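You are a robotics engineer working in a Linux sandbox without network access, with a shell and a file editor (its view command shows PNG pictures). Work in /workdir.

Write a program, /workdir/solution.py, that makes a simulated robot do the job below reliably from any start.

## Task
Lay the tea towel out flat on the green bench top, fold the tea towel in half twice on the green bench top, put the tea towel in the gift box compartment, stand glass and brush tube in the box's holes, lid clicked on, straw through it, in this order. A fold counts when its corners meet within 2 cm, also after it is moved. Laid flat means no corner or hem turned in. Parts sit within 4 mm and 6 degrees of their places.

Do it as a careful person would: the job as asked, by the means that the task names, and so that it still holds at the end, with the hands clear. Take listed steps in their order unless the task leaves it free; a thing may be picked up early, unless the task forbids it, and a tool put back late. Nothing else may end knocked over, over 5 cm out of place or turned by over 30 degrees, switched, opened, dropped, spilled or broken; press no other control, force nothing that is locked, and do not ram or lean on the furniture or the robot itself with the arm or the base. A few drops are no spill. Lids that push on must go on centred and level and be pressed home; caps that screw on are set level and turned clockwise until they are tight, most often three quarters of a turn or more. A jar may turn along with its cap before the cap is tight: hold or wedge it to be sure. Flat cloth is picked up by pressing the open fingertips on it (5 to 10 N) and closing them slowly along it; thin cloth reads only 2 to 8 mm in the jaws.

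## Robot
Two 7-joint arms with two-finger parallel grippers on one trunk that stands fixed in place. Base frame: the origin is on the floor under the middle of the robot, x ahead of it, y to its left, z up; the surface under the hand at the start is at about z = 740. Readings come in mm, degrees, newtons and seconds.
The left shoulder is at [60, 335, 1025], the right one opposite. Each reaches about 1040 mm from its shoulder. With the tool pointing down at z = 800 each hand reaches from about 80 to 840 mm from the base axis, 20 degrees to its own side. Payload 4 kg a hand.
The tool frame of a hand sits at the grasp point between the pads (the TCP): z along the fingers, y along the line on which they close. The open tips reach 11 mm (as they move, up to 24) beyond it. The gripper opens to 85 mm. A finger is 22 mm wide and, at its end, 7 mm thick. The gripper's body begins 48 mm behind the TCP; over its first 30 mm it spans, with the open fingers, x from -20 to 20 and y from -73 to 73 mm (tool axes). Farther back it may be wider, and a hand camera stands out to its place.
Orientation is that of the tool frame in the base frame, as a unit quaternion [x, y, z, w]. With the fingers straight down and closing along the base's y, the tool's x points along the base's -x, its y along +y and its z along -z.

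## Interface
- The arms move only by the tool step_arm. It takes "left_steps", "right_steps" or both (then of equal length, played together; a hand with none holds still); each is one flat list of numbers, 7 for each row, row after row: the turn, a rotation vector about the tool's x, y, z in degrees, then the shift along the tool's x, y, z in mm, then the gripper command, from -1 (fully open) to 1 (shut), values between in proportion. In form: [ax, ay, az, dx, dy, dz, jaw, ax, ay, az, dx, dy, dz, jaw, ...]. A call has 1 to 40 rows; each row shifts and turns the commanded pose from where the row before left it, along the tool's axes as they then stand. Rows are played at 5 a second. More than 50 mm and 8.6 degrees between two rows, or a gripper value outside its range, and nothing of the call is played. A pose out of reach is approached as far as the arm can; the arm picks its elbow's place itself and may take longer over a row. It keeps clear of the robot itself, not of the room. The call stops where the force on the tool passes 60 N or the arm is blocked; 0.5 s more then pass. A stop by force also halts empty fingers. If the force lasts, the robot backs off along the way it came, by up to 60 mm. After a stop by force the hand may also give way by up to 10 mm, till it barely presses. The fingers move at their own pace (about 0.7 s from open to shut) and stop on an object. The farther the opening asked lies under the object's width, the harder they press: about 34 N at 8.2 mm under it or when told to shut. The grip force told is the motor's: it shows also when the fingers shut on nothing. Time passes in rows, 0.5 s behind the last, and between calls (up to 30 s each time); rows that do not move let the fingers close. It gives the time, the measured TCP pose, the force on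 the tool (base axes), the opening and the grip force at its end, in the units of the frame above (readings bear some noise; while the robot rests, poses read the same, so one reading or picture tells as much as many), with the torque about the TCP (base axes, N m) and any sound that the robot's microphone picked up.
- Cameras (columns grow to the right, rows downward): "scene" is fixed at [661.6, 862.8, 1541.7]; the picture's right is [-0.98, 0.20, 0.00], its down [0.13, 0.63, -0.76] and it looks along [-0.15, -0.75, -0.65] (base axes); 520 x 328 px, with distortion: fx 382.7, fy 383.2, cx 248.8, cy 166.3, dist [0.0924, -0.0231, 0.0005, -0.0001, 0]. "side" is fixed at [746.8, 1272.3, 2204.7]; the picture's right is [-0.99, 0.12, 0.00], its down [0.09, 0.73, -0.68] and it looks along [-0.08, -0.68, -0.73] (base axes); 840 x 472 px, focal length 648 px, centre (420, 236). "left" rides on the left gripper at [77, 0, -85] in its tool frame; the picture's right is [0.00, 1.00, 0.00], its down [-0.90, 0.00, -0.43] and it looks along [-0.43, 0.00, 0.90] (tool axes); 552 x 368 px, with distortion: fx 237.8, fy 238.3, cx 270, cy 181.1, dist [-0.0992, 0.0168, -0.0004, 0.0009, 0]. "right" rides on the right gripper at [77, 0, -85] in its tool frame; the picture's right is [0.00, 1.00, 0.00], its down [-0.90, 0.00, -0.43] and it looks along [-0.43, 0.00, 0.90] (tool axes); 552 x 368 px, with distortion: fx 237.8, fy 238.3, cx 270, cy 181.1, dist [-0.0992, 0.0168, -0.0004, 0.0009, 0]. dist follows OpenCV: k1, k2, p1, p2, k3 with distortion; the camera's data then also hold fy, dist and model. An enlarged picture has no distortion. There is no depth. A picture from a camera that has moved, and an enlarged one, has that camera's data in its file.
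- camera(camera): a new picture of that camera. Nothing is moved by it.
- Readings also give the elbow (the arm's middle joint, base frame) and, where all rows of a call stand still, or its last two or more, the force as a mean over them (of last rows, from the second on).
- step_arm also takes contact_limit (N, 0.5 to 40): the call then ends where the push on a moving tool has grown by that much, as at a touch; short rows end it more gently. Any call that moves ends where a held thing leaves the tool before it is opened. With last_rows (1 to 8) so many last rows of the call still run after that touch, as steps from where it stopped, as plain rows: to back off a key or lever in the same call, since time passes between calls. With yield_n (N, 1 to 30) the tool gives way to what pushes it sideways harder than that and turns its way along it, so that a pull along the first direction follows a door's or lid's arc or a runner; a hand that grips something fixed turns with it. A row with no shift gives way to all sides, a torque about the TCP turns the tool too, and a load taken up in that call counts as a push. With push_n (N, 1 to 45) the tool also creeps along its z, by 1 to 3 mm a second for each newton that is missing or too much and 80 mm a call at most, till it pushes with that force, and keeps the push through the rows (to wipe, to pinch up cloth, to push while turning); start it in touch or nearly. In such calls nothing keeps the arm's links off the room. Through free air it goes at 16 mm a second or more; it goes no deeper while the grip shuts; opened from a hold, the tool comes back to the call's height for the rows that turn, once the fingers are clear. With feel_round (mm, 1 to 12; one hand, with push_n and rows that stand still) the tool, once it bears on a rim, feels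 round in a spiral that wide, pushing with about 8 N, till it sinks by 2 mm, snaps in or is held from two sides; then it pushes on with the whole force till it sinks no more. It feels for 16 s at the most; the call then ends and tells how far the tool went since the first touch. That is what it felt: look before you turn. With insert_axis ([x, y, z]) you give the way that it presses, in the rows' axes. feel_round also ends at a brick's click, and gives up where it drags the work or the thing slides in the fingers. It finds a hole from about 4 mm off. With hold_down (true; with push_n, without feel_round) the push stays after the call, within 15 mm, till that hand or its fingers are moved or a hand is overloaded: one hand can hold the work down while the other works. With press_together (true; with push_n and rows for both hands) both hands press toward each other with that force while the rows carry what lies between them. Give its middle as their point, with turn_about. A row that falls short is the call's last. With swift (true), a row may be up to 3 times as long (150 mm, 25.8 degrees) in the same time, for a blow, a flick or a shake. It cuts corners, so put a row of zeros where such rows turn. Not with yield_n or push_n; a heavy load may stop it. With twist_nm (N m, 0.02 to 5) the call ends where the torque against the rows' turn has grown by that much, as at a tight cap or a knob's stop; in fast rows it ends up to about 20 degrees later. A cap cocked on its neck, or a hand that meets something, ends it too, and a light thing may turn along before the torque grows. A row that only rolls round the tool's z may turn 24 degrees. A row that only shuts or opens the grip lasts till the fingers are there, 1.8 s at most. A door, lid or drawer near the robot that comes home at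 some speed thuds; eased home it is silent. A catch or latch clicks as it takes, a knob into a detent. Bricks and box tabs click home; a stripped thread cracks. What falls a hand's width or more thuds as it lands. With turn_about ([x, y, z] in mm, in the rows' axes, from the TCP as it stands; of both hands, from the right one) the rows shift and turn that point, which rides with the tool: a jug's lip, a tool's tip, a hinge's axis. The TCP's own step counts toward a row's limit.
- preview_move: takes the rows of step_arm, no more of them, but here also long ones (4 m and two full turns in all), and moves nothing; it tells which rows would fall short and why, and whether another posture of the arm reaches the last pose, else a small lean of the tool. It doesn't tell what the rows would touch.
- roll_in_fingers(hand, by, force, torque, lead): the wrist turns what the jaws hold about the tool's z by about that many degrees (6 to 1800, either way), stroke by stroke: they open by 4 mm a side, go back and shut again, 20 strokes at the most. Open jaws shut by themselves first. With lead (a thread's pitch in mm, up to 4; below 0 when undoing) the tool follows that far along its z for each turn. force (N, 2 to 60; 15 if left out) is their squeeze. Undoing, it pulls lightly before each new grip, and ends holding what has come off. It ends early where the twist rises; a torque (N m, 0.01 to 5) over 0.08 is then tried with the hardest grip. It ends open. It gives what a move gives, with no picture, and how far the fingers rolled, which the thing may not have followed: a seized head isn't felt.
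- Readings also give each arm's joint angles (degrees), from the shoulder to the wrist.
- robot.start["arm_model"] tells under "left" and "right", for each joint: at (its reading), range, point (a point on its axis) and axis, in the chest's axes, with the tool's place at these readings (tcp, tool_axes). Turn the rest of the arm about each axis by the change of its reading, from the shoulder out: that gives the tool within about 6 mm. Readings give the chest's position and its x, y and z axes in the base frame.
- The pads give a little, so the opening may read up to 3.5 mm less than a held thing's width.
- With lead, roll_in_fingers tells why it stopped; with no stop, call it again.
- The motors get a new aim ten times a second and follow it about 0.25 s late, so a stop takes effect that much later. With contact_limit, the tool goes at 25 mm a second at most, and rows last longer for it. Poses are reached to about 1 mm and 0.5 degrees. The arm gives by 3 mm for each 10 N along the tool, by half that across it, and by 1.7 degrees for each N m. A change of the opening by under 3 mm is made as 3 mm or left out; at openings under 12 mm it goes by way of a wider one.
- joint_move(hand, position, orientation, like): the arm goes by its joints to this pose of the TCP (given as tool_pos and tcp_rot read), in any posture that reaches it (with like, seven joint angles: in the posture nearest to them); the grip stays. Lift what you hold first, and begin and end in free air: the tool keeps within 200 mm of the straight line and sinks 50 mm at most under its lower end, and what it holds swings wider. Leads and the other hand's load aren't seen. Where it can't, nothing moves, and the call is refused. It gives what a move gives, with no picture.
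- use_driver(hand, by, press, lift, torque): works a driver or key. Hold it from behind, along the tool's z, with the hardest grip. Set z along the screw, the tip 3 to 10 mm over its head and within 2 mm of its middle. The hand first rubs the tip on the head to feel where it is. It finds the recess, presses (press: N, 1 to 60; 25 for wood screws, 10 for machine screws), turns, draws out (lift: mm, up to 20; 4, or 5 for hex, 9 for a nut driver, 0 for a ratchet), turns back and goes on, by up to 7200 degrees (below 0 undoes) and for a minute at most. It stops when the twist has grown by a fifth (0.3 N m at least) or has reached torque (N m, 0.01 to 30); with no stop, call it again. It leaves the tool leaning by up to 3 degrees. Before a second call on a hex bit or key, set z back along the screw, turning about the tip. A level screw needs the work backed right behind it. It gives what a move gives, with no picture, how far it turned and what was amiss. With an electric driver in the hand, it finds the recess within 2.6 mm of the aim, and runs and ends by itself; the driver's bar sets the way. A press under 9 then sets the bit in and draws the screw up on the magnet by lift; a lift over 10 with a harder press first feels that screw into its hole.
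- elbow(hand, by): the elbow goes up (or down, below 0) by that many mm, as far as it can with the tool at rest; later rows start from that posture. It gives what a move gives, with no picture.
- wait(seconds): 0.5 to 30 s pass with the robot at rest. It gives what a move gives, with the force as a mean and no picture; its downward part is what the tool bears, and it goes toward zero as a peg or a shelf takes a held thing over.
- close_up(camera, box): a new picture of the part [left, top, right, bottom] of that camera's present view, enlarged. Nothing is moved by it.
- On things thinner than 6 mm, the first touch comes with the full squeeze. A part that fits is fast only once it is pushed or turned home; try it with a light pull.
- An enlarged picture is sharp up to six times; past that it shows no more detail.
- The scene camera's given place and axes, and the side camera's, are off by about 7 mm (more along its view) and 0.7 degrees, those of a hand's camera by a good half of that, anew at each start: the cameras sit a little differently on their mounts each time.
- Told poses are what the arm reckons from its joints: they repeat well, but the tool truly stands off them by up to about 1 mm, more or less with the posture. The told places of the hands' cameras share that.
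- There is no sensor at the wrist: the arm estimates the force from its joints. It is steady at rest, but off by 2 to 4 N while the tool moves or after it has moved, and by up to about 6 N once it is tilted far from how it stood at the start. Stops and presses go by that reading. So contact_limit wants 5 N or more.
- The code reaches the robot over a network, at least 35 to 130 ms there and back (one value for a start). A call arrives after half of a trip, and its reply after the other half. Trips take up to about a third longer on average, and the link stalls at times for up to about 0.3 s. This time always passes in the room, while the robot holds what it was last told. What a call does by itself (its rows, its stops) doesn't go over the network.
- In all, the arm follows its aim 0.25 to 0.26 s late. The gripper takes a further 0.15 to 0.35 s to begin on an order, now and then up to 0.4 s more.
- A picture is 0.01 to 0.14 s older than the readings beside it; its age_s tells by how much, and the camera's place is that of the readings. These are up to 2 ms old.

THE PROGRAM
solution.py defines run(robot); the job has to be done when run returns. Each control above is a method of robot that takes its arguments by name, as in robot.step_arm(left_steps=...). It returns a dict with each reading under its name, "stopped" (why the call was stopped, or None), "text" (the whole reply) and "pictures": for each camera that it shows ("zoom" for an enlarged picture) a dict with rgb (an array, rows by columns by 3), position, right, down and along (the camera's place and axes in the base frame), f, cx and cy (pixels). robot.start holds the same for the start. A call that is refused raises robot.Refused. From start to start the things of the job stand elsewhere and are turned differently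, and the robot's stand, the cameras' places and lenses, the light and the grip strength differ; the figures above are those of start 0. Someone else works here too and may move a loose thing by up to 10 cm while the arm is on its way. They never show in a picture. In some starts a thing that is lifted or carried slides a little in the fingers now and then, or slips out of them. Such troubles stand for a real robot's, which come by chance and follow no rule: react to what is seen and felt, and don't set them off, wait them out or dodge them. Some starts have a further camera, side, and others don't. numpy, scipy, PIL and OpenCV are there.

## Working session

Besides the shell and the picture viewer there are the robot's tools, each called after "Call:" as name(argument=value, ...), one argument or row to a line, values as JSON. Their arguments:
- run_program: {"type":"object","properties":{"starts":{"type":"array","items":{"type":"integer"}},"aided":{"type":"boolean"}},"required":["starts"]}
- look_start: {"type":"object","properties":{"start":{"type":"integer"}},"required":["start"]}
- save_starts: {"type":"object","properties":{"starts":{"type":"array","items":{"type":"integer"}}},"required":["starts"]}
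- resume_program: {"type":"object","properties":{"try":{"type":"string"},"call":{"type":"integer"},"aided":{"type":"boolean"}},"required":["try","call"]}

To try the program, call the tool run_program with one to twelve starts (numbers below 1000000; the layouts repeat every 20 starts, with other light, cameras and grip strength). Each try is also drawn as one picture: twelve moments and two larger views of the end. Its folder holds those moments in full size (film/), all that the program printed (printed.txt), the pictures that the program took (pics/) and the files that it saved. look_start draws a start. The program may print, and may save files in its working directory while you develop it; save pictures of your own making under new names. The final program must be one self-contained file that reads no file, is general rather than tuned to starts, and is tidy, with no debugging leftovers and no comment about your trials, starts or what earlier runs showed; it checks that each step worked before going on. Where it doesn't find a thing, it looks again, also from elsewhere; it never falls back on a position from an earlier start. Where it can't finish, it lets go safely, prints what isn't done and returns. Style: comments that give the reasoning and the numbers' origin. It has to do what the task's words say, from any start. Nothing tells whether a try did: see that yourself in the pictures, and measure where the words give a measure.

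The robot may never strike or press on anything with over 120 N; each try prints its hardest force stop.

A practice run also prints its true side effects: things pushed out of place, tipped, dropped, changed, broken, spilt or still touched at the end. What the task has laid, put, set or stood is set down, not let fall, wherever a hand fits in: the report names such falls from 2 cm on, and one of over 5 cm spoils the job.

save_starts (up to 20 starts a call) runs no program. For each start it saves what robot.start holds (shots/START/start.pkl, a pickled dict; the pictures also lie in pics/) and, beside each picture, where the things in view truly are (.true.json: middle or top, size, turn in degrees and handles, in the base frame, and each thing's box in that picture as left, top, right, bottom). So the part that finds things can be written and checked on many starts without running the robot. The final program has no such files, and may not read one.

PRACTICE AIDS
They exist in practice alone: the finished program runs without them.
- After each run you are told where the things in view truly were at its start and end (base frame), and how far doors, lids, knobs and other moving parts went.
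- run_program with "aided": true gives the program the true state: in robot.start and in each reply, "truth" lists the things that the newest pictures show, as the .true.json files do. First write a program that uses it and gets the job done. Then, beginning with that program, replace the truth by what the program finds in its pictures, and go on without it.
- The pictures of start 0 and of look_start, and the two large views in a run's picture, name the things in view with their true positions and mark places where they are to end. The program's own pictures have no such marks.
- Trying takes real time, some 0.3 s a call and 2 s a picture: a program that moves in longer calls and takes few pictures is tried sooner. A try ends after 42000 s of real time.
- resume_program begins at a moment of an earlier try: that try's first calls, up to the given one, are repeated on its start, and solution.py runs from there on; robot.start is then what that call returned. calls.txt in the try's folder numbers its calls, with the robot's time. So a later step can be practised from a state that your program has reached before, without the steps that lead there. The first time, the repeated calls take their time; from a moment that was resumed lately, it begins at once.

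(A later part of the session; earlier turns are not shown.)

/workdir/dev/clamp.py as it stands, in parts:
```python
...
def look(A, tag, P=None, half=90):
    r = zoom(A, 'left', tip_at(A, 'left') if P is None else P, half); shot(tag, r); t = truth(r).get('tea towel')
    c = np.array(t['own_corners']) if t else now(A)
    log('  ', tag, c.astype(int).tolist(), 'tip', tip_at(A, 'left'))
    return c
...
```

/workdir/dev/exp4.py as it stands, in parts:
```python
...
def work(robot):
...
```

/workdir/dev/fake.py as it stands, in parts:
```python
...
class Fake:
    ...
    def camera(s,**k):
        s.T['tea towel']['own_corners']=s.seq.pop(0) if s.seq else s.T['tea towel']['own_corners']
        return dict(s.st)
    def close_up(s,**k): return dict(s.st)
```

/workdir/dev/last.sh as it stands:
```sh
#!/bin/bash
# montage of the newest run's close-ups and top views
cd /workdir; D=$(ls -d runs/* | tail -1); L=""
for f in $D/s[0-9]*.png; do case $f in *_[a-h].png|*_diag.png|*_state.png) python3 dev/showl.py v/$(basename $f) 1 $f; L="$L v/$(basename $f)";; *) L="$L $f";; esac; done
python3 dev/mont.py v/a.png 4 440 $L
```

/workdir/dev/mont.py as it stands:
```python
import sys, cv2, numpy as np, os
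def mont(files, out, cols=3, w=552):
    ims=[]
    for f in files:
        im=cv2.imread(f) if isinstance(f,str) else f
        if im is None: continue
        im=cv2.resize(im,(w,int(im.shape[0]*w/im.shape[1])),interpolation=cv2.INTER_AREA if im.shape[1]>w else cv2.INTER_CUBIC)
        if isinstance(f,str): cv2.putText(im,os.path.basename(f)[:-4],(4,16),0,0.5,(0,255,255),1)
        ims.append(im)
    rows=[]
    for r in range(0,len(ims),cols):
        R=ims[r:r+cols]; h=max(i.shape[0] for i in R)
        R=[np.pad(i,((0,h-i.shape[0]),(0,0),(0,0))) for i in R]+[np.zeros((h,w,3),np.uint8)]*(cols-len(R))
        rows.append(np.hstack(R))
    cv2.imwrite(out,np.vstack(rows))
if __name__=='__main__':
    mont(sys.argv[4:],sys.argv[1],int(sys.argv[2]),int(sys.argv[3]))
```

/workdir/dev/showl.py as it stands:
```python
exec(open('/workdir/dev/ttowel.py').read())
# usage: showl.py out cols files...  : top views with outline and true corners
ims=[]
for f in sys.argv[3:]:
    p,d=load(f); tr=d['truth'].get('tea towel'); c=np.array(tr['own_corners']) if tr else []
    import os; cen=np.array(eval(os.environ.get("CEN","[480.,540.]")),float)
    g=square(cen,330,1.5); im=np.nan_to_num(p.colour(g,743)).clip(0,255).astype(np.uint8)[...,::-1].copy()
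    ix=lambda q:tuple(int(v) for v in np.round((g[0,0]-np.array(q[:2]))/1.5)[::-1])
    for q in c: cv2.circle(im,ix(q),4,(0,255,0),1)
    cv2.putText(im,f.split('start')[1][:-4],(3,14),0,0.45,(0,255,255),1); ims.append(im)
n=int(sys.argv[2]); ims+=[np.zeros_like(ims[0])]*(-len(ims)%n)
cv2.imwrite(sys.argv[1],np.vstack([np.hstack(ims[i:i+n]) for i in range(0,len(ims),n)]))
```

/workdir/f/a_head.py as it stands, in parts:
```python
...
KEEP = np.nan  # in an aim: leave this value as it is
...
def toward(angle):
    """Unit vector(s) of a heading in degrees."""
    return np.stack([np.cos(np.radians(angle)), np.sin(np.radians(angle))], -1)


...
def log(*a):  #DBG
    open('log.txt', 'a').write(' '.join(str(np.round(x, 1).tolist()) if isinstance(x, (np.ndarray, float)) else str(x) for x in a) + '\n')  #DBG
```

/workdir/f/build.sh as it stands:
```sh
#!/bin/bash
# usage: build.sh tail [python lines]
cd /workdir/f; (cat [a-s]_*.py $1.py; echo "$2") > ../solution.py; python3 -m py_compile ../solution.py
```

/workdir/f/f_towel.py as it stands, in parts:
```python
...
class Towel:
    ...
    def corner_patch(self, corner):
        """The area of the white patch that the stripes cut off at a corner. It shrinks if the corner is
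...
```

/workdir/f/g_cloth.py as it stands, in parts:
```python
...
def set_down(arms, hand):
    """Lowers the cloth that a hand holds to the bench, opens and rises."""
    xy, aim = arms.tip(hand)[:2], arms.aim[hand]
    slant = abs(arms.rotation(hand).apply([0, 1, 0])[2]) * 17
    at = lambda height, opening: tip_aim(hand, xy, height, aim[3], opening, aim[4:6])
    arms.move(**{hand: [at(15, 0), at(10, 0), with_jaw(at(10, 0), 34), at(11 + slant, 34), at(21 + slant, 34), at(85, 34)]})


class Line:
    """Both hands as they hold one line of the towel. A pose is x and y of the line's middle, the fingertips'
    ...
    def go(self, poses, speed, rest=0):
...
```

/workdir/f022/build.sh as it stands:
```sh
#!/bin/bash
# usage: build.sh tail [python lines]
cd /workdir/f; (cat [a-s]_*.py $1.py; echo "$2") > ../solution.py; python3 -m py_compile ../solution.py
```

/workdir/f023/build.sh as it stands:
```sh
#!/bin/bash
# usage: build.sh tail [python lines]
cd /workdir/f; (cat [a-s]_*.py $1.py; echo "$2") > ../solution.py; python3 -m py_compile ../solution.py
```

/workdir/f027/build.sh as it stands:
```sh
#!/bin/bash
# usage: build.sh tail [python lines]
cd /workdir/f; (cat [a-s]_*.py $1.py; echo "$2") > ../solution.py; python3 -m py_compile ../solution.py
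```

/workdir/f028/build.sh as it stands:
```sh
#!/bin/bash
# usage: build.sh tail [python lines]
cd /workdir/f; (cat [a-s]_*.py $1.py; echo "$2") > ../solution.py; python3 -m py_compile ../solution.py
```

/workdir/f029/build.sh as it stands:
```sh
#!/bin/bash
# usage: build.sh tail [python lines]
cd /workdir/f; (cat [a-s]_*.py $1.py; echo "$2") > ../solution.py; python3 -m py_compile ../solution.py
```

View /workdir/v/a.png

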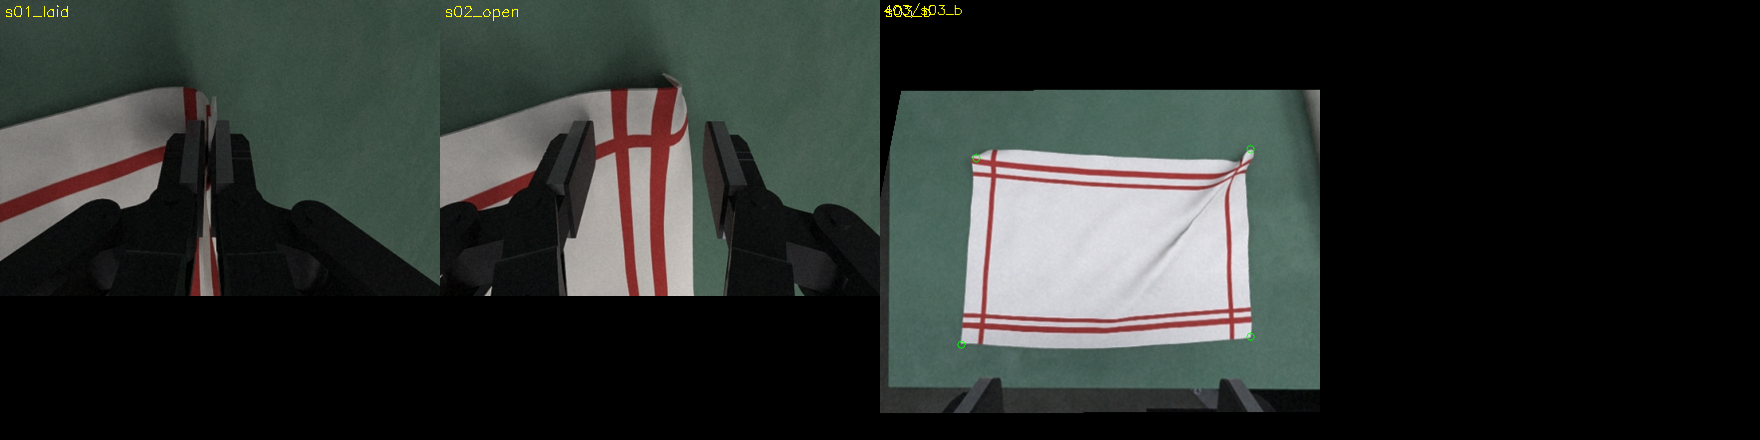

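```bash
cd /workdir; cat > dev/cidx.py <<'EOF'
import sys,re,glob,ast,numpy as np
for d in sorted(sum([glob.glob(f'/workdir/runs/{r}_start*') for r in sys.argv[1:]],[])):
    L=open(d+'/log.txt').read().split('\n'); true=None
    for i,l in enumerate(L):
        if l.startswith('     true'): true=np.array(ast.literal_eval(l[10:l.index(' open')]))
        if l.startswith('SLANT'): sl=float(l.split()[1])
        if l.startswith('VAR'): var=l
        if l.startswith('THIRD'):
            c=np.array(ast.literal_eval(l[6:l.index(']')+1])); k=int(np.argmin(np.linalg.norm(true[:,:2]-c,axis=1))); off=np.linalg.norm(true[k,:2]-c)
            st=[]
            for m in L[i+1:]:
                if m.startswith(('LONG','FOLD1')): st.append(m[:4]); break
                if m.startswith('STATE'): st.append(m[m.index('['):m.index(']')+1]+('i' if 'ironed' in m else ''))
            print(d[-12:], 'idx',k,'sl',locals().get('sl'),'off %2d'%off, ' '.join(st)[:110])
EOF
python3 dev/cidx.py 029 | sort -k3,3 -k5,5n
```

```text
029_start413 idx 0 sl -0.4 off  2 [479, 447, 407, 290] [522, 501, 337, 326]i LONG
029_start405 idx 0 sl -0.3 off  2 [573, 483, 465, 396] [596, 472, 447, 409] [600, 483, 443, 465]i FOLD
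029_start417 idx 1 sl -0.6 off  0 [294, 535, 526, 339] [472, 562, 537, 443]i FOLD
029_start403 idx 1 sl -0.5 off 16 [182, 522, 481, 220] [425, 531, 508, 245]i LONG
029_start403 idx 1 sl -0.4 off  2 [180, 535, 551, 92] LONG
029_start403 idx 1 sl -0.4 off  2 [216, 555, 542, 103] LONG
029_start403 idx 1 sl -0.4 off  2 [330, 558, 569, 135] [479, 551, 560, 216]i LONG
029_start408 idx 1 sl -0.4 off  1 [513, 549, 600, 378] [486, 562, 589, 391]i [364, 562, 589, 315] [405, 582, 589, 326]i LONG
029_start408 idx 1 sl -0.4 off  2 [234, 569, 526, 101] [391, 571, 528, 452]i FOLD
029_start413 idx 1 sl -0.4 off 20 [153, 562, 519, 225] LONG
029_start418 idx 1 sl -0.4 off  3 [0, 558, 585, 420] [416, 560, 582, 459]i FOLD
029_start403 idx 1 sl -0.3 off 15 [234, 0, 553, 139] LONG
029_start419 idx 1 sl -0.3 off 37 [0, 501, 558, 213] [495, 533, 567, 263]i LONG
029_start410 idx 1 sl -0.2 off 17 [222, 382, 481, 209] LONG
029_start403 idx 1 sl 0.3 off 11 [344, 497, 202, 103] [0, 526, 254, 90] LONG
029_start405 idx 1 sl 0.3 off 19 [213, 558, 495, 0] LONG
029_start413 idx 1 sl 0.3 off 20 [135, 461, 0, 256] LONG
029_start413 idx 1 sl 0.4 off 23 [252, 533, 15, 20] LONG
029_start403 idx 1 sl 0.5 off 13 [153, 578, 351, 252] LONG
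029_start404 idx 1 sl 0.5 off  9 [330, 573, 479, 213] LONG
029_start410 idx 1 sl 0.5 off 10 [362, 549, 0, 735] [342, 555, 0, 0] LONG
029_start410 idx 2 sl -0.5 off  2 [164, 553, 580, 303] [414, 567, 587, 468]i FOLD
029_start404 idx 2 sl -0.4 off  2 [353, 589, 495, 402] [465, 591, 481, 452]i FOLD
029_start406 idx 2 sl -0.3 off  0 [258, 542, 515, 423] [263, 551, 551, 434]i [258, 537, 571, 405] [254, 546, 562, 443]i [132, 0, 537, 445] [607,
029_start413 idx 2 sl -0.3 off  1 [355, 519, 501, 308] [495, 526, 524, 456]i FOLD
029_start410 idx 3 sl -0.4 off  1 [141, 454, 486, 438] [209, 465, 479, 418]i [139, 454, 501, 213] LONG
029_start413 idx 3 sl -0.4 off  3 [265, 483, 465, 465] [207, 474, 468, 463] LONG
029_start419 idx 3 sl -0.4 off  3 [247, 418, 438, 123] [542, 407, 441, 416]i FOLD
029_start403 idx 3 sl -0.3 off 20 [0, 495, 441, 137] LONG
029_start403 idx 3 sl -0.3 off 38 [297, 456, 443, 0] LONG
029_start419 idx 3 sl -0.3 off  4 [0, 481, 441, 252] LONG
029_start402 idx 3 sl -0.2 off  2 [398, 423, 540, 128] [461, 432, 542, 544]i FOLD
029_start403 idx 3 sl -0.2 off 17 [0, 490, 443, 229] LONG
029_start403 idx 3 sl -0.2 off 36 
029_start415 idx 3 sl -0.2 off  1 [297, 504, 463, 427] [486, 483, 452, 513]i FOLD
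029_start408 idx 3 sl 0.0 off  3 [389, 436, 470, 486] [0, 429, 465, 162] LONG
029_start410 idx 3 sl 0.2 off 20 [351, 445, 391, 272] [380, 436, 317, 447] [537, 418, 375, 542]i FOLD
029_start410 idx 3 sl 0.2 off 27 [0, 474, 333, 99] LONG
029_start406 idx 3 sl 0.3 off 15 [382, 459, 461, 243] [13, 479, 465, 60] LONG
029_start406 idx 3 sl 0.4 off 15 [384, 456, 470, 303] [114, 472, 461, 285] [578, 468, 445, 468]i [560, 517, 465, 67] LONG
```

```bash
cd /workdir; f/build.sh t_res "
def exp(robot):
    arms, eyes, work = setup(robot, '029_start403', ['right'])
    line = to_release(work, np.array([617.5, 481.4]), end=38, tilt=20)
    line.let_go([(0, 0, 0, 36), (2, 0, 24, 72), (4, 0, 48, 72), (6, 0, 72, 72), (8, 0, 72, 72)]); pk(work, 'open')
    line.let_go([(10, 20, 72, 72), (10, 65, 72, 72)]); state(work, 'b')
"
```

```text
(no output)
```

Call:
resume_program(
  try="029_start403",
  call=102,
  aided=true,
)

```text
start 403: the program ran to its end; ended at 259 s after 11 calls; force stops 0; side effects: none; picture: runs/034_start403/film.png
truly, at the start (base frame, mm): tea towel middle [375.0, 412.0, 762.0], its own corners [[497.0, 489.0, 753.0], [481.0, 415.0, 741.0], [270.0, 330.0, 741.0], [430.0, 448.0, 788.0]], 24% lying open; green bench top top [630.0, 230.0, 740.0], turned 90.0 degrees; gift box compartment top [601.0, 103.0, 744.0], turned 103.0 degrees; gift box middle [609.0, 68.0, 760.0], turned 103.0 degrees; gift glass middle [291.0, -44.0, 801.0], turned 90.0 degrees; short steel straw middle [291.0, -114.0, 822.0], turned 90.0 degrees; green brush tube middle [291.0, -170.0, 801.0], turned 90.0 degrees; dark gift lid middle [291.0, 38.0, 753.0], turned 90.0 degrees; narrow parts tray middle [291.0, -62.0, 754.0], turned -90.0 degrees
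truly, at the end (base frame, mm): tea towel middle [439.0, 526.0, 742.0], its own corners [[297.0, 751.0, 743.0], [590.0, 730.0, 741.0], [585.0, 312.0, 741.0], [306.0, 316.0, 741.0]], 95% lying open; green bench top top [630.0, 230.0, 740.0], turned 90.0 degrees; gift box compartment top [601.0, 103.0, 744.0], turned 103.0 degrees; gift box middle [609.0, 68.0, 760.0], turned 103.0 degrees; gift glass middle [291.0, -44.0, 801.0], turned 90.0 degrees; short steel straw middle [291.0, -114.0, 822.0], turned 90.0 degrees; green brush tube middle [291.0, -170.0, 801.0], turned 90.0 degrees; dark gift lid middle [291.0, 38.0, 753.0], turned 90.0 degrees; narrow parts tray middle [291.0, -62.0, 754.0], turned -90.0 degrees
open corner-tip [37.0, 20.0, -40.0] h 41 w 72.1
STATE b 0.98 [159, 549, 553, 436] [279, 435, 293, 417] skew 25 z [1, 1, 3, 1] off [3, 2, 2, 4]
```

```bash
cd /workdir; dev/last.sh
```

```text
(no output)
```

View /workdir/v/a.png

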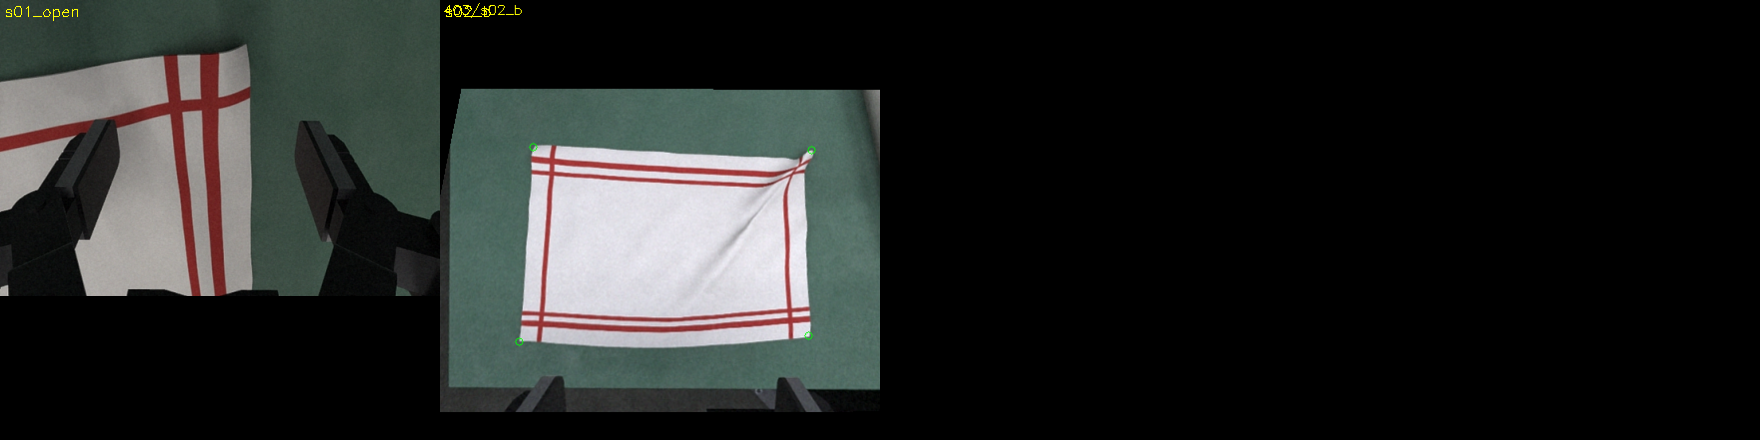

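```bash
cd /workdir; cat >> f/t_res.py <<'EOF'
def far_peek(work, tag, point):
    r = work.arms.robot; p = r.start['pictures'].get('scene') or r.camera(camera='scene')['pictures']['scene']
    d = np.array(point) - p['position']; u = p['cx'] + p['f'] * (d @ p['right']) / (d @ p['along']); v = p['cy'] + p['f'] * (d @ p['down']) / (d @ p['along'])
    u, v = int(np.clip(u, 71, 448)), int(np.clip(v, 51, 276))
    reply = r.close_up(camera='scene', box=[u - 70, v - 50, u + 70, v + 50]); NSHOT[0] += 1
    cv2.imwrite(f's{NSHOT[0]:02d}_{tag}.png', next(iter(reply['pictures'].values()))['rgb'][..., ::-1])
    print(tag, [(np.array(t['own_corners']) - [0, 0, 740]).astype(int).tolist() for t in reply['truth'] if t['name'] == 'tea towel'])
def diag(work, keys, peek=()):
    arms = work.arms; line = Line(arms); angle, span = 58, min(464, line.span + 12)
    end = np.array([work.edge + 35, work.y0 + 25]) + span / 2 * toward(angle)
    at = lambda d, h: [*(end + d * toward(angle - 90)), h, angle, span, 0]
    line.go([[KEEP, KEEP, 110, KEEP, KEEP, 0], at(*keys[0])], 40, rest=2)
    for i, key in enumerate(keys[1:] + [(0, 16)]):
        if i in peek: far_peek(work, 'k%d' % i, [*line.pose[:2], 780])
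        line.go([at(*key)], 32)
    set_down(arms, 'left')
    towel = work.look((work.edge + 290, work.y0 + 220), 430, tag='diag')
    print('off', [int(np.linalg.norm(towel.outline - c[:2], axis=1).min()) for c in towel.true], 'patch', [int(towel.corner_patch(c[:2])) for c in towel.true])
EOF
f/build.sh t_res "
def exp(robot):
    arms, eyes, work = setup(robot, '029_start403', ['right', 'left'])
    diag(work, [(335, 290), (310, 270), (285, 249)], peek=(0, 1, 2))
"
```

```text
(no output)
```

Call:
resume_program(
  try="029_start403",
  call=40,
  aided=true,
)

```text
start 403: the program ran to its end; ended at 90 s after 13 calls; force stops 0; side effects: gift towel is still touched; picture: runs/035_start403/film.png
truly, at the start (base frame, mm): tea towel middle [375.0, 412.0, 762.0], its own corners [[497.0, 489.0, 753.0], [481.0, 415.0, 741.0], [270.0, 330.0, 741.0], [430.0, 448.0, 788.0]], 24% lying open; green bench top top [630.0, 230.0, 740.0], turned 90.0 degrees; gift box compartment top [601.0, 103.0, 744.0], turned 103.0 degrees; gift box middle [609.0, 68.0, 760.0], turned 103.0 degrees; gift glass middle [291.0, -44.0, 801.0], turned 90.0 degrees; short steel straw middle [291.0, -114.0, 822.0], turned 90.0 degrees; green brush tube middle [291.0, -170.0, 801.0], turned 90.0 degrees; dark gift lid middle [291.0, 38.0, 753.0], turned 90.0 degrees; narrow parts tray middle [291.0, -62.0, 754.0], turned -90.0 degrees
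truly, at the end (base frame, mm): tea towel middle [420.0, 501.0, 744.0], its own corners [[470.0, 765.0, 751.0], [574.0, 525.0, 741.0], [246.0, 305.0, 776.0], [498.0, 358.0, 759.0]], 58% lying open; green bench top top [630.0, 230.0, 740.0], turned 90.0 degrees; gift box compartment top [601.0, 103.0, 744.0], turned 103.0 degrees; gift box middle [609.0, 68.0, 760.0], turned 103.0 degrees; gift glass middle [291.0, -44.0, 801.0], turned 90.0 degrees; short steel straw middle [291.0, -114.0, 822.0], turned 90.0 degrees; green brush tube middle [291.0, -170.0, 801.0], turned 90.0 degrees; dark gift lid middle [291.0, 38.0, 753.0], turned 90.0 degrees; narrow parts tray middle [291.0, -62.0, 754.0], turned -90.0 degrees
k0 [[[798, 557, 311], [697, 444, 87], [529, 126, 305], [611, 276, 83]]]
k1 [[[778, 572, 289], [662, 465, 71], [507, 138, 286], [578, 296, 64]]]
k2 [[[758, 585, 267], [646, 477, 51], [487, 151, 265], [568, 305, 44]]]
off [3, 11, 73, 0] patch [463, 238, 0, 387]
```

```bash
cd /workdir; dev/last.sh
```

```text
(no output)
```

View /workdir/v/a.png

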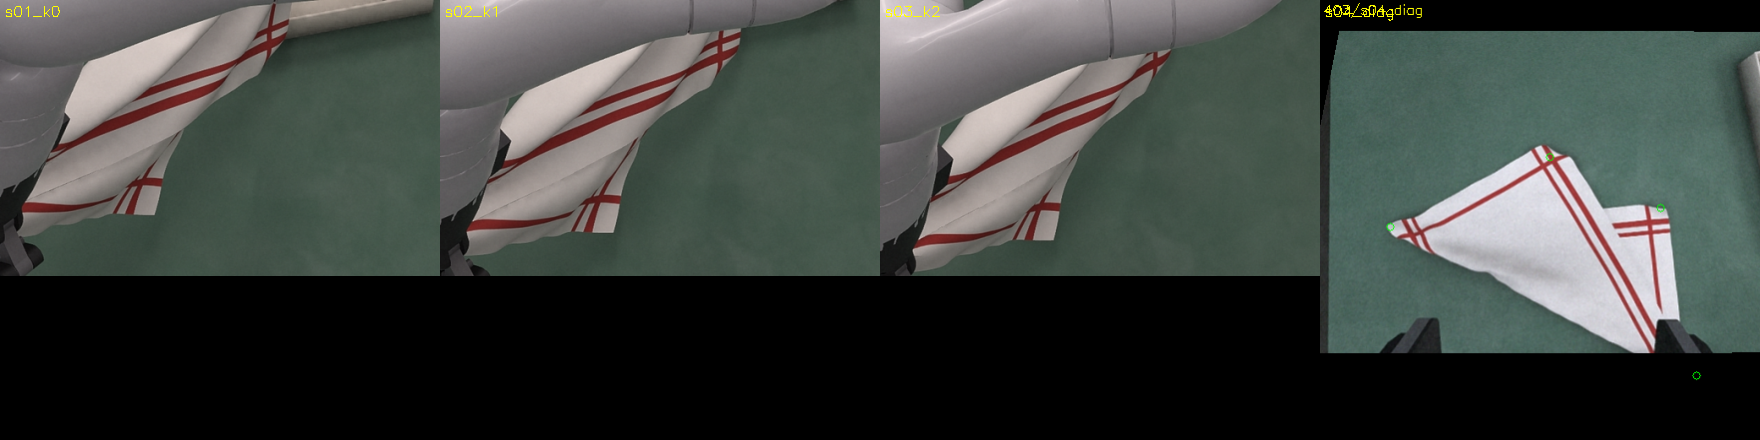

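```bash
cd /workdir; f/build.sh t_res "
def exp(robot):
    arms, eyes, work = setup(robot, '029_start403', ['right', 'left'])
    diag(work, [(380, 235), (190, 178)], peek=(0, 1))
"
```

```text
(no output)
```

Call:
resume_program(
  try="029_start403",
  call=40,
  aided=true,
)

```text
start 403: the program ran to its end; ended at 90 s after 10 calls; force stops 0; side effects: gift towel is still touched; picture: runs/036_start403/film.png
truly, at the start (base frame, mm): tea towel middle [375.0, 412.0, 762.0], its own corners [[497.0, 489.0, 753.0], [481.0, 415.0, 741.0], [270.0, 330.0, 741.0], [430.0, 448.0, 788.0]], 24% lying open; green bench top top [630.0, 230.0, 740.0], turned 90.0 degrees; gift box compartment top [601.0, 103.0, 744.0], turned 103.0 degrees; gift box middle [609.0, 68.0, 760.0], turned 103.0 degrees; gift glass middle [291.0, -44.0, 801.0], turned 90.0 degrees; short steel straw middle [291.0, -114.0, 822.0], turned 90.0 degrees; green brush tube middle [291.0, -170.0, 801.0], turned 90.0 degrees; dark gift lid middle [291.0, 38.0, 753.0], turned 90.0 degrees; narrow parts tray middle [291.0, -62.0, 754.0], turned -90.0 degrees
truly, at the end (base frame, mm): tea towel middle [419.0, 501.0, 744.0], its own corners [[469.0, 765.0, 752.0], [577.0, 520.0, 741.0], [246.0, 304.0, 775.0], [497.0, 358.0, 760.0]], 58% lying open; green bench top top [630.0, 230.0, 740.0], turned 90.0 degrees; gift box compartment top [601.0, 103.0, 744.0], turned 103.0 degrees; gift box middle [609.0, 68.0, 760.0], turned 103.0 degrees; gift glass middle [291.0, -44.0, 801.0], turned 90.0 degrees; short steel straw middle [291.0, -114.0, 822.0], turned 90.0 degrees; green brush tube middle [291.0, -170.0, 801.0], turned 90.0 degrees; dark gift lid middle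 [291.0, 38.0, 753.0], turned 90.0 degrees; narrow parts tray middle [291.0, -62.0, 754.0], turned -90.0 degrees
k0 [[[837, 534, 256], [731, 424, 33], [567, 103, 250], [651, 253, 31]]]
k1 [[[680, 635, 189], [582, 513, 1], [408, 202, 196], [524, 343, 9]]]
off [3, 8, 73, 2] patch [477, 236, 0, 389]
```

```bash
cd /workdir; dev/last.sh
```

```text
(no output)
```

View /workdir/v/a.png

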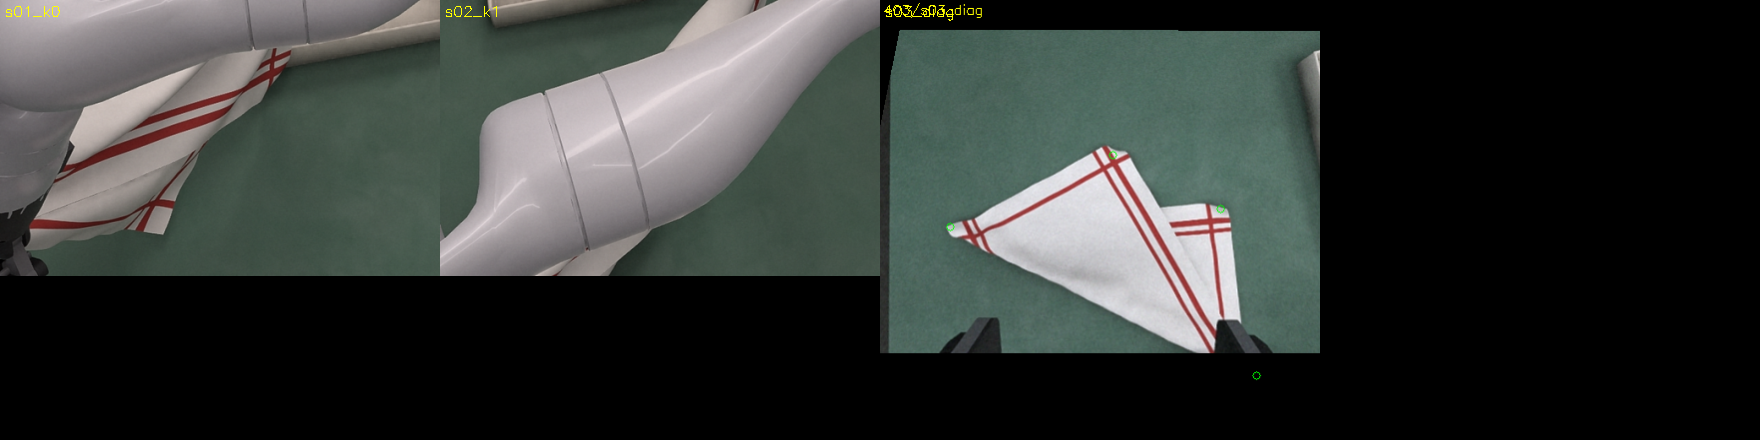

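```bash
cd /workdir; grep -A14 'def open_up' f027/g_steps.py | cut -c1-190; python3 dev/cidx.py 027 028 2>&1 | sort -k3,3 -k5,5n | cut -c1-120; sed -i 's/^def diag(work, keys, peek=()):/def diag(work, keys, peek=(), more=12, speed=32):/; s/min(464, line.span + 12)$/min(452 + more, line.span + more)/; s/line.go(\[at(\*key)\], 32)/line.go([at(*key)], speed)/' f/t_res.py;  f/build.sh t_res "
def exp(robot):
    arms, eyes, work = setup(robot, '029_start403', ['right', 'left']); print(Line(arms).span)
    diag(work, [(335, 270)], peek=(0,), more=-18)
"
```

```text
    def open_up(self, towel, enough):
        """Draws the towel out by a corner. If it comes to lie longer than enough, its tail is the opposite corner,
        and from these two it is laid open with its length along y. Tells whether it came to that."""
        arms = self.arms
        tip, way = towel.tongue(self.in_reach)
        # The corner has to point to the camera's side, which leads in the drag; else the cloth wraps round the fingers.
        middle = 180 + heading(tip - SHOULDER['left'][:2])  # of the wrist's range
        yaw = np.clip(nearest(180 + heading(way), middle), middle - 155, middle + 155)
        take(arms, lambda more: {'left': tip_pinch(tip, way, yaw, more)})
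        along = self.draw_out()
        held = arms.tip('left')[:2]
        towel = self.look(held - 450 * along, 330, yaw=heading(along) - 180, hand='right', tag='tail')
        tail = towel.farthest(-along) if towel.seen else held
        log('LONG', round(length(tail - held)), tail)  #DBG
        if length(tail - held) < enough:
/027_start16 idx 0 sl None off  3 [236, 236, 234, 540] LONG
s/027_start9 idx 0 sl None off  3 [499, 447, 405, 481] [528, 450, 405, 594]i FOLD
/027_start11 idx 1 sl None off  1 [506, 506, 209, 364] LONG
/027_start11 idx 1 sl None off  4 [405, 405, 256, 335] LONG
/027_start11 idx 1 sl None off  4 [886, 285, 283, 375] LONG
/027_start12 idx 1 sl None off  2 [231, 560, 589, 402] [447, 562, 578, 517]i FOLD
/027_start14 idx 1 sl None off  3 [434, 544, 542, 357] [447, 508, 519, 447]i FOLD
s/027_start0 idx 1 sl None off  1 [20, 573, 564, 423] [180, 594, 562, 384]i [461, 510, 387, 456] [461, 546, 535, 483]i F
s/027_start1 idx 1 sl None off  1 [373, 501, 546, 371] [432, 517, 555, 441]i FOLD
s/027_start4 idx 1 sl None off  3 [373, 551, 553, 342] [472, 558, 567, 479]i FOLD
s/027_start5 idx 1 sl None off 37 [171, 171, 99, 0] LONG
s/027_start5 idx 1 sl None off 39 [252, 254, 474, 0]
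s/027_start7 idx 1 sl None off  3 
s/027_start9 idx 1 sl None off  3 [384, 564, 504, 432] [470, 567, 522, 488] [418, 560, 537, 490]i [495, 396, 272, 499] [
/027_start16 idx 2 sl None off  2 [429, 618, 501, 344] [436, 636, 508, 481]i FOLD
s/027_start1 idx 2 sl None off  0 [362, 508, 544, 357] [461, 522, 569, 479]i FOLD
s/027_start1 idx 2 sl None off  1 [119, 141, 528, 247] LONG
s/027_start1 idx 2 sl None off  2 [180, 90, 198, 87] LONG
s/027_start2 idx 2 sl None off  3 [0, 0, 459, 216] LONG
s/027_start2 idx 2 sl None off  3 [0, 0, 506, 175] LONG
s/027_start2 idx 2 sl None off  3 [164, 164, 452, 56] LONG
/027_start11 idx 3 sl None off  0 [103, 103, 110, 283] LONG
/027_start11 idx 3 sl None off  1 [11, 297, 398, 393] LONG
/027_start11 idx 3 sl None off  1 [387, 387, 240, 409] LONG
/027_start11 idx 3 sl None off  3 [510, 450, 461, 452] [535, 481, 452, 515]i FOLD
/027_start11 idx 3 sl None off 19 [315, 315, 144, 119] LONG
/027_start12 idx 3 sl None off 19 [256, 492, 492, 243] [477, 497, 465, 445]i FOLD
/027_start14 idx 3 sl None off 40 [74, 461, 461, 0] [573, 342, 63, 83] [576, 405, 445, 2]i [558, 360, 373, 0] [551, 409,
s/027_start0 idx 3 sl None off  1 [0, 465, 436, 429] [0, 486, 459, 398]i [522, 263, 173, 0] [531, 378, 49, 240] [571, 46
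s/027_start2 idx 3 sl None off  3 [308, 407, 495, 477] [472, 447, 432, 544]i FOLD
s/027_start3 idx 3 sl None off  1 [247, 477, 481, 301] [267, 477, 465, 375]i [551, 418, 130, 189] [573, 454, 432, 236]i 
s/027_start4 idx 3 sl None off 20 [425, 443, 461, 263] [544, 486, 443, 261]i [526, 366, 263, 265] [564, 429, 427, 276]i 
s/027_start4 idx 3 sl None off 56 [0, 317, 281, 0] LONG
s/027_start5 idx 3 sl None off  1 [495, 177, 85, 405] LONG
s/027_start5 idx 3 sl None off 20 [202, 121, 423, 110] LONG
s/027_start5 idx 3 sl None off 81 [0, 0, 456, 0] LONG
s/027_start7 idx 3 sl None off  1 [261, 357, 477, 465] [427, 454, 461, 546]i FOLD
```

Call:
resume_program(
  try="029_start403",
  call=40,
  aided=true,
)

```text
start 403: the program ran to its end; ended at 87 s after 7 calls; force stops 0; side effects: gift towel is still touched; picture: runs/037_start403/film.png
truly, at the start (base frame, mm): tea towel middle [375.0, 412.0, 762.0], its own corners [[497.0, 489.0, 753.0], [481.0, 415.0, 741.0], [270.0, 330.0, 741.0], [430.0, 448.0, 788.0]], 24% lying open; green bench top top [630.0, 230.0, 740.0], turned 90.0 degrees; gift box compartment top [601.0, 103.0, 744.0], turned 103.0 degrees; gift box middle [609.0, 68.0, 760.0], turned 103.0 degrees; gift glass middle [291.0, -44.0, 801.0], turned 90.0 degrees; short steel straw middle [291.0, -114.0, 822.0], turned 90.0 degrees; green brush tube middle [291.0, -170.0, 801.0], turned 90.0 degrees; dark gift lid middle [291.0, 38.0, 753.0], turned 90.0 degrees; narrow parts tray middle [291.0, -62.0, 754.0], turned -90.0 degrees
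truly, at the end (base frame, mm): tea towel middle [427.0, 477.0, 748.0], its own corners [[456.0, 734.0, 752.0], [606.0, 497.0, 741.0], [247.0, 303.0, 774.0], [497.0, 331.0, 759.0]], 53% lying open; green bench top top [630.0, 230.0, 740.0], turned 90.0 degrees; gift box compartment top [601.0, 103.0, 744.0], turned 103.0 degrees; gift box middle [609.0, 68.0, 760.0], turned 103.0 degrees; gift glass middle [291.0, -44.0, 801.0], turned 90.0 degrees; short steel straw middle [291.0, -114.0, 822.0], turned 90.0 degrees; green brush tube middle [291.0, -170.0, 801.0], turned 90.0 degrees; dark gift lid middle [291.0, 38.0, 753.0], turned 90.0 degrees; narrow parts tray middle [291.0, -62.0, 754.0], turned -90.0 degrees
464.60304864559384
k0 [[[784, 532, 289], [694, 435, 61], [529, 125, 285], [611, 260, 55]]]
off [2, 0, 62, 0] patch [463, 463, 0, 391]
```

```bash
cd /workdir; dev/last.sh
```

```text
(no output)
```

View /workdir/v/a.png

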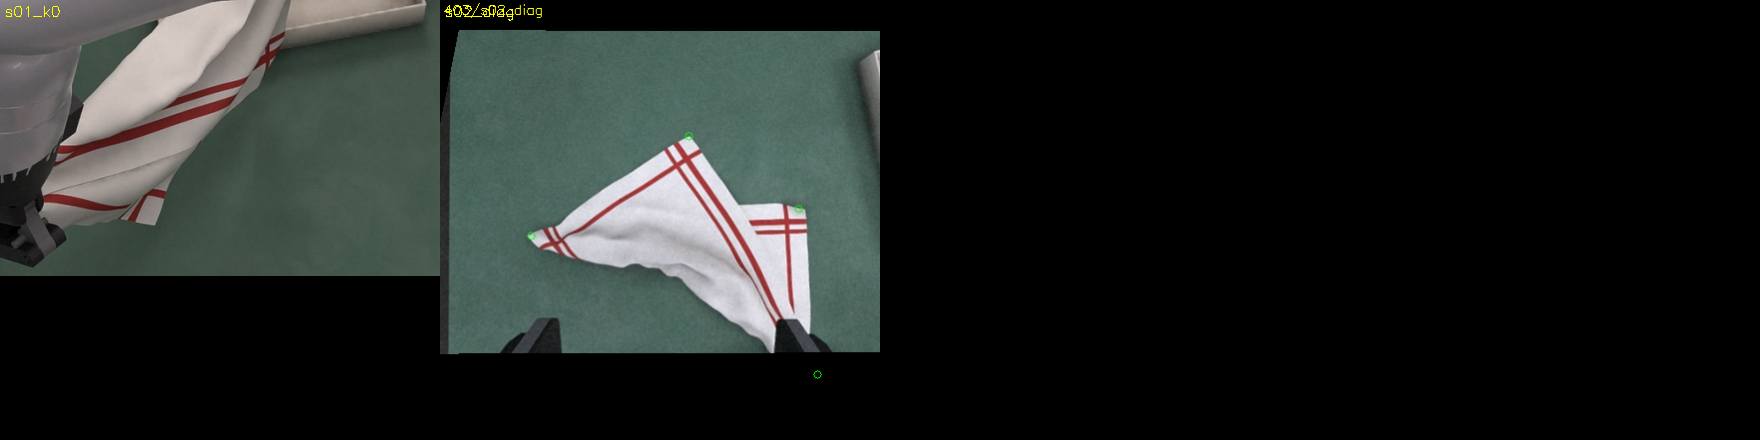

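```bash
cd /workdir; python3 - <<'EOF'
import glob,ast,numpy as np
for d in sorted(glob.glob('/workdir/runs/029_start*')):
    L=open(d+'/log.txt').read().split('\n'); out=[]
    for i,l in enumerate(L):
        if l.startswith('     true'): true=np.array(ast.literal_eval(l[10:l.index(' open')]))
        if l.startswith('STATE') and float(l.split()[1])>=0.9:
            c=true-true.mean(0); o=[true[np.argmax(c[:,:2]@w),2]-740 for w in ((1,-1),(-1,-1),(-1,1),(1,1))]
            out.append(('i' if 'ironed' in l else '')+','.join(map(str,o)))
    print(d[-3:],' '.join(out))
EOF
grep -n -A60 'LOOK 29 state' runs/029_start406/log.txt | cut -c1-190 | tail -48
```

```text
402 8,2,8,1 i6,2,8,1
403 10,1,1,1 i2,1,1,1 14,1,1,1 3,1,3,1 4,1,1,8 5,1,2,1 2,1,21,6 15,1,17,10 6,1,17,10 12,4,10,1 21,1,1,1 2,1,10,1 i1,1,8,1
404 14,1,1,10 16,1,1,1 i14,1,1,1
405 1,2,1,9 5,1,1,2 5,1,1,1 i7,1,1,1
406 13,1,4,17 14,1,5,1 14,1,1,2 14,1,1,5 i16,1,1,5 15,1,1,1 3,5,14,1 i1,6,12,1 1,5,13,1 i1,6,13,1
408 24,1,1,8 i8,1,1,7 5,2,1,2 i1,2,1,2 28,15,1,8 3,15,1,1 2,1,5,3 i3,1,6,7
410 7,1,5,1 28,1,1,1 i15,1,1,1 24,1,1,1 16,6,1,41 1,3,12,10 i1,3,12,6 15,9,1,16 14,12,1,5 i21,7,1,4
413 25,1,1,17 11,1,1,14 23,10,4,1 14,8,25,3 11,1,17,11 i17,7,17,10 18,8,1,1 i17,8,1,1
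415 1,6,1,6 i1,6,1,4
417 3,1,1,1 i1,1,1,1
418 3,3,1,8 i2,3,1,7
419 4,5,1,8 4,1,6,1 i4,1,7,1 18,1,2,1 i7,1,1,1
97-  SHORT [('left', array([662.9, 221.5, 774.2]), array([661., 223., 789., 103.,   0.,   0.,   0.]), [-1.4, 58.5, -25.2, 68.5, 26.3, 57.1, 49.9])]
98-  PINCH left MISS [660.7, 222.9] yaw 103 W 58 lean [1.3, 0.3] F 43.0 w 37.2
99-  STOP stopped in row 11 (left hand): the held thing left the tool; the commanded pose is now the measured one
100-  PINCH left MISS [659.6, 227.8] yaw 103 W 66 lean [0.6, 0.1] F 14.6 w 39.2
101-  STOP stopped in row 6 (left hand): the held thing left the tool; the commanded pose is now the measured one
102-  PINCH left MISS [658.5, 232.7] yaw 103 W 74 lean [0.3, 0.2] F 12.0 w 38.5
103-FAILED the towel could not be pinched ['lay_flat', 'stretch', 'take']
104-  STOP stopped in row 1 (left hand): the held thing left the tool; the commanded pose is now the measured one
105-  HOME left [-2.9, 14.9, -2.8, 79.1, 0.6, 86.3, 0.4]
106-  HOME right [-1.4, 14.7, -0.8, 79.3, 0.2, 86.0, 0.6]
107-survey box [566.0, 37.7] -76.6 tray [300.0, -47.8] -89.2 true [[566.0, 39.0, -77.0], [302.0, -43.0, -89.0]]
108-LOOK 39 state t 577.3 real 3595 ['', 0.65, [529.0, 390.0], 93, 317, 297]
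109-     true [[578, 225, 740], [658, 324, 775], [670, 547, 741], [378, 537, 753]] open 0.64 top 791.0 sides [132, 225, 292, 370] diag 334 352
110-LOOK 40 state t 579.9 real 3601 ['whole', 0.65, [529.0, 389.0], 93, 317, 299]
111-     true [[578, 225, 740], [658, 324, 775], [670, 547, 741], [378, 537, 753]] open 0.64 top 791.0 sides [132, 225, 292, 370] diag 334 352
112-STATE 0.6 patches [607, 0, 596, 456] sides [268, 250, 295, 282] skew 55  0 0 None
113-  STOP stopped in row 2 (left hand): the force on the tool passed its limit at 60 N (the readings are from after the stop); the commanded pose is now the mea
114-FAILED stopped in row 2 (left hand): the force on the tool passed its limit at 60 N (the readings are from after the stop); the commanded pose is now the measured one ['lay_flat', 'stret
115-  HOME left [-1.2, 14.6, -0.1, 79.5, -0.2, 85.8, 1.2]
116-  HOME right [-0.8, 14.7, 0.2, 79.5, -0.1, 85.9, 0.9]
117-survey box [565.6, 37.5] -76.4 tray [299.9, -47.1] -88.7 true [[566.0, 39.0, -77.0], [302.0, -43.0, -89.0]]
118-LOOK 45 state t 612.3 real 3696 ['', 0.65, [529.0, 390.0], 93, 317, 296]
119-     true [[579, 225, 740], [658, 324, 775], [670, 547, 741], [378, 537, 753]] open 0.64 top 791.0 sides [131, 225, 292, 371] diag 334 352
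120-LOOK 46 state t 614.9 real 3703 ['whole', 0.65, [528.0, 389.0], 93, 315, 299]
121-     true [[579, 225, 740], [658, 324, 775], [670, 547, 741], [378, 537, 753]] open 0.64 top 791.0 sides [131, 225, 292, 371] diag 334 352
122-STATE 0.6 patches [609, 0, 616, 459] sides [264, 253, 297, 280] skew 55  0 0 None
123-  STOP stopped in row 10 (left hand): the held thing left the tool; the commanded pose is now the measured one
124-  PINCH left MISS [663.5, 279.2] yaw 148 W 58 lean [0.1, -0.1] F 10.3 w 35.6
125-  STOP stopped in row 8 (left hand): the held thing left the tool; the commanded pose is now the measured one
126-  STOP stopped in row 3 (left hand): the held thing left the tool; the commanded pose is now the measured one
127-  PINCH left MISS [659.3, 281.9] yaw 148 W 66 lean [0.1, -0.1] F 11.1 w 26.4
128-  STOP stopped in row 8 (left hand): the held thing left the tool; the commanded pose is now the measured one
129-  STOP stopped in row 4 (left hand): the held thing left the tool; the commanded pose is now the measured one
130-  PINCH left MISS [655.1, 284.5] yaw 148 W 74 lean [0.0, 0.1] F 16.9 w 33.2
131-FAILED the towel could not be pinched ['lay_flat', 'stretch', 'take']
132-  HOME left [-1.4, 14.8, -0.6, 79.2, -0.1, 86.2, 0.9]
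133-  HOME right [-1.4, 14.6, -0.7, 79.5, 0.2, 85.8, 0.7]
134-survey box [466.5, 173.0] -126.1 tray [289.9, -46.3] -85.6 true [[469.0, 175.0, -126.0], [302.0, -43.0, -89.0]]
135-LOOK 51 state t 672.2 real 4053 ['', 0.53, [562.0, 430.0], 105, 330, 296]
136-     true [[614, 322, 741], [676, 352, 745], [667, 620, 741], [384, 550, 753]] open 0.54 top 801.0 sides [68, 268, 291, 324] diag 302 352
137-LOOK 52 state t 674.8 real 4062 ['whole', 0.55, [561.0, 429.0], 105, 330, 298]
138-     true [[614, 322, 741], [676, 352, 745], [667, 620, 741], [384, 550, 753]] open 0.54 top 801.0 sides [68, 268, 291, 324] diag 302 352
139-STATE 0.6 patches [0, 0, 605, 463] sides [285, 152, 295, 329] skew 80  0 0 None
140-  PINCH left OK [398.7, 537.8] yaw 330 W 58 lean [0.0, 0.1] F 4.6 w 11.7
141-  TEXT right hand out of reach, approached as far as the arm can: row 6 (row 6: the arm would meet the other arm; short by 29.0 mm and 3.0 degrees)
142-  SHORT [('right', array([312.3, 347.2, 978.2]), array([ 285.,  410.,  958., -138.,   22.,   20.,   85.]), [65.6, 50.1, -23.4, 48.5, 32.6, 68.4, -43.7])]
143-FAILED the arm does not reach its aim ['lay_flat', 'stretch', 'look', 'picture', 'hover', 'move']
144-  HOME right [-2.6, 14.7, -2.1, 79.4, 0.3, 85.9, 0.5]
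```

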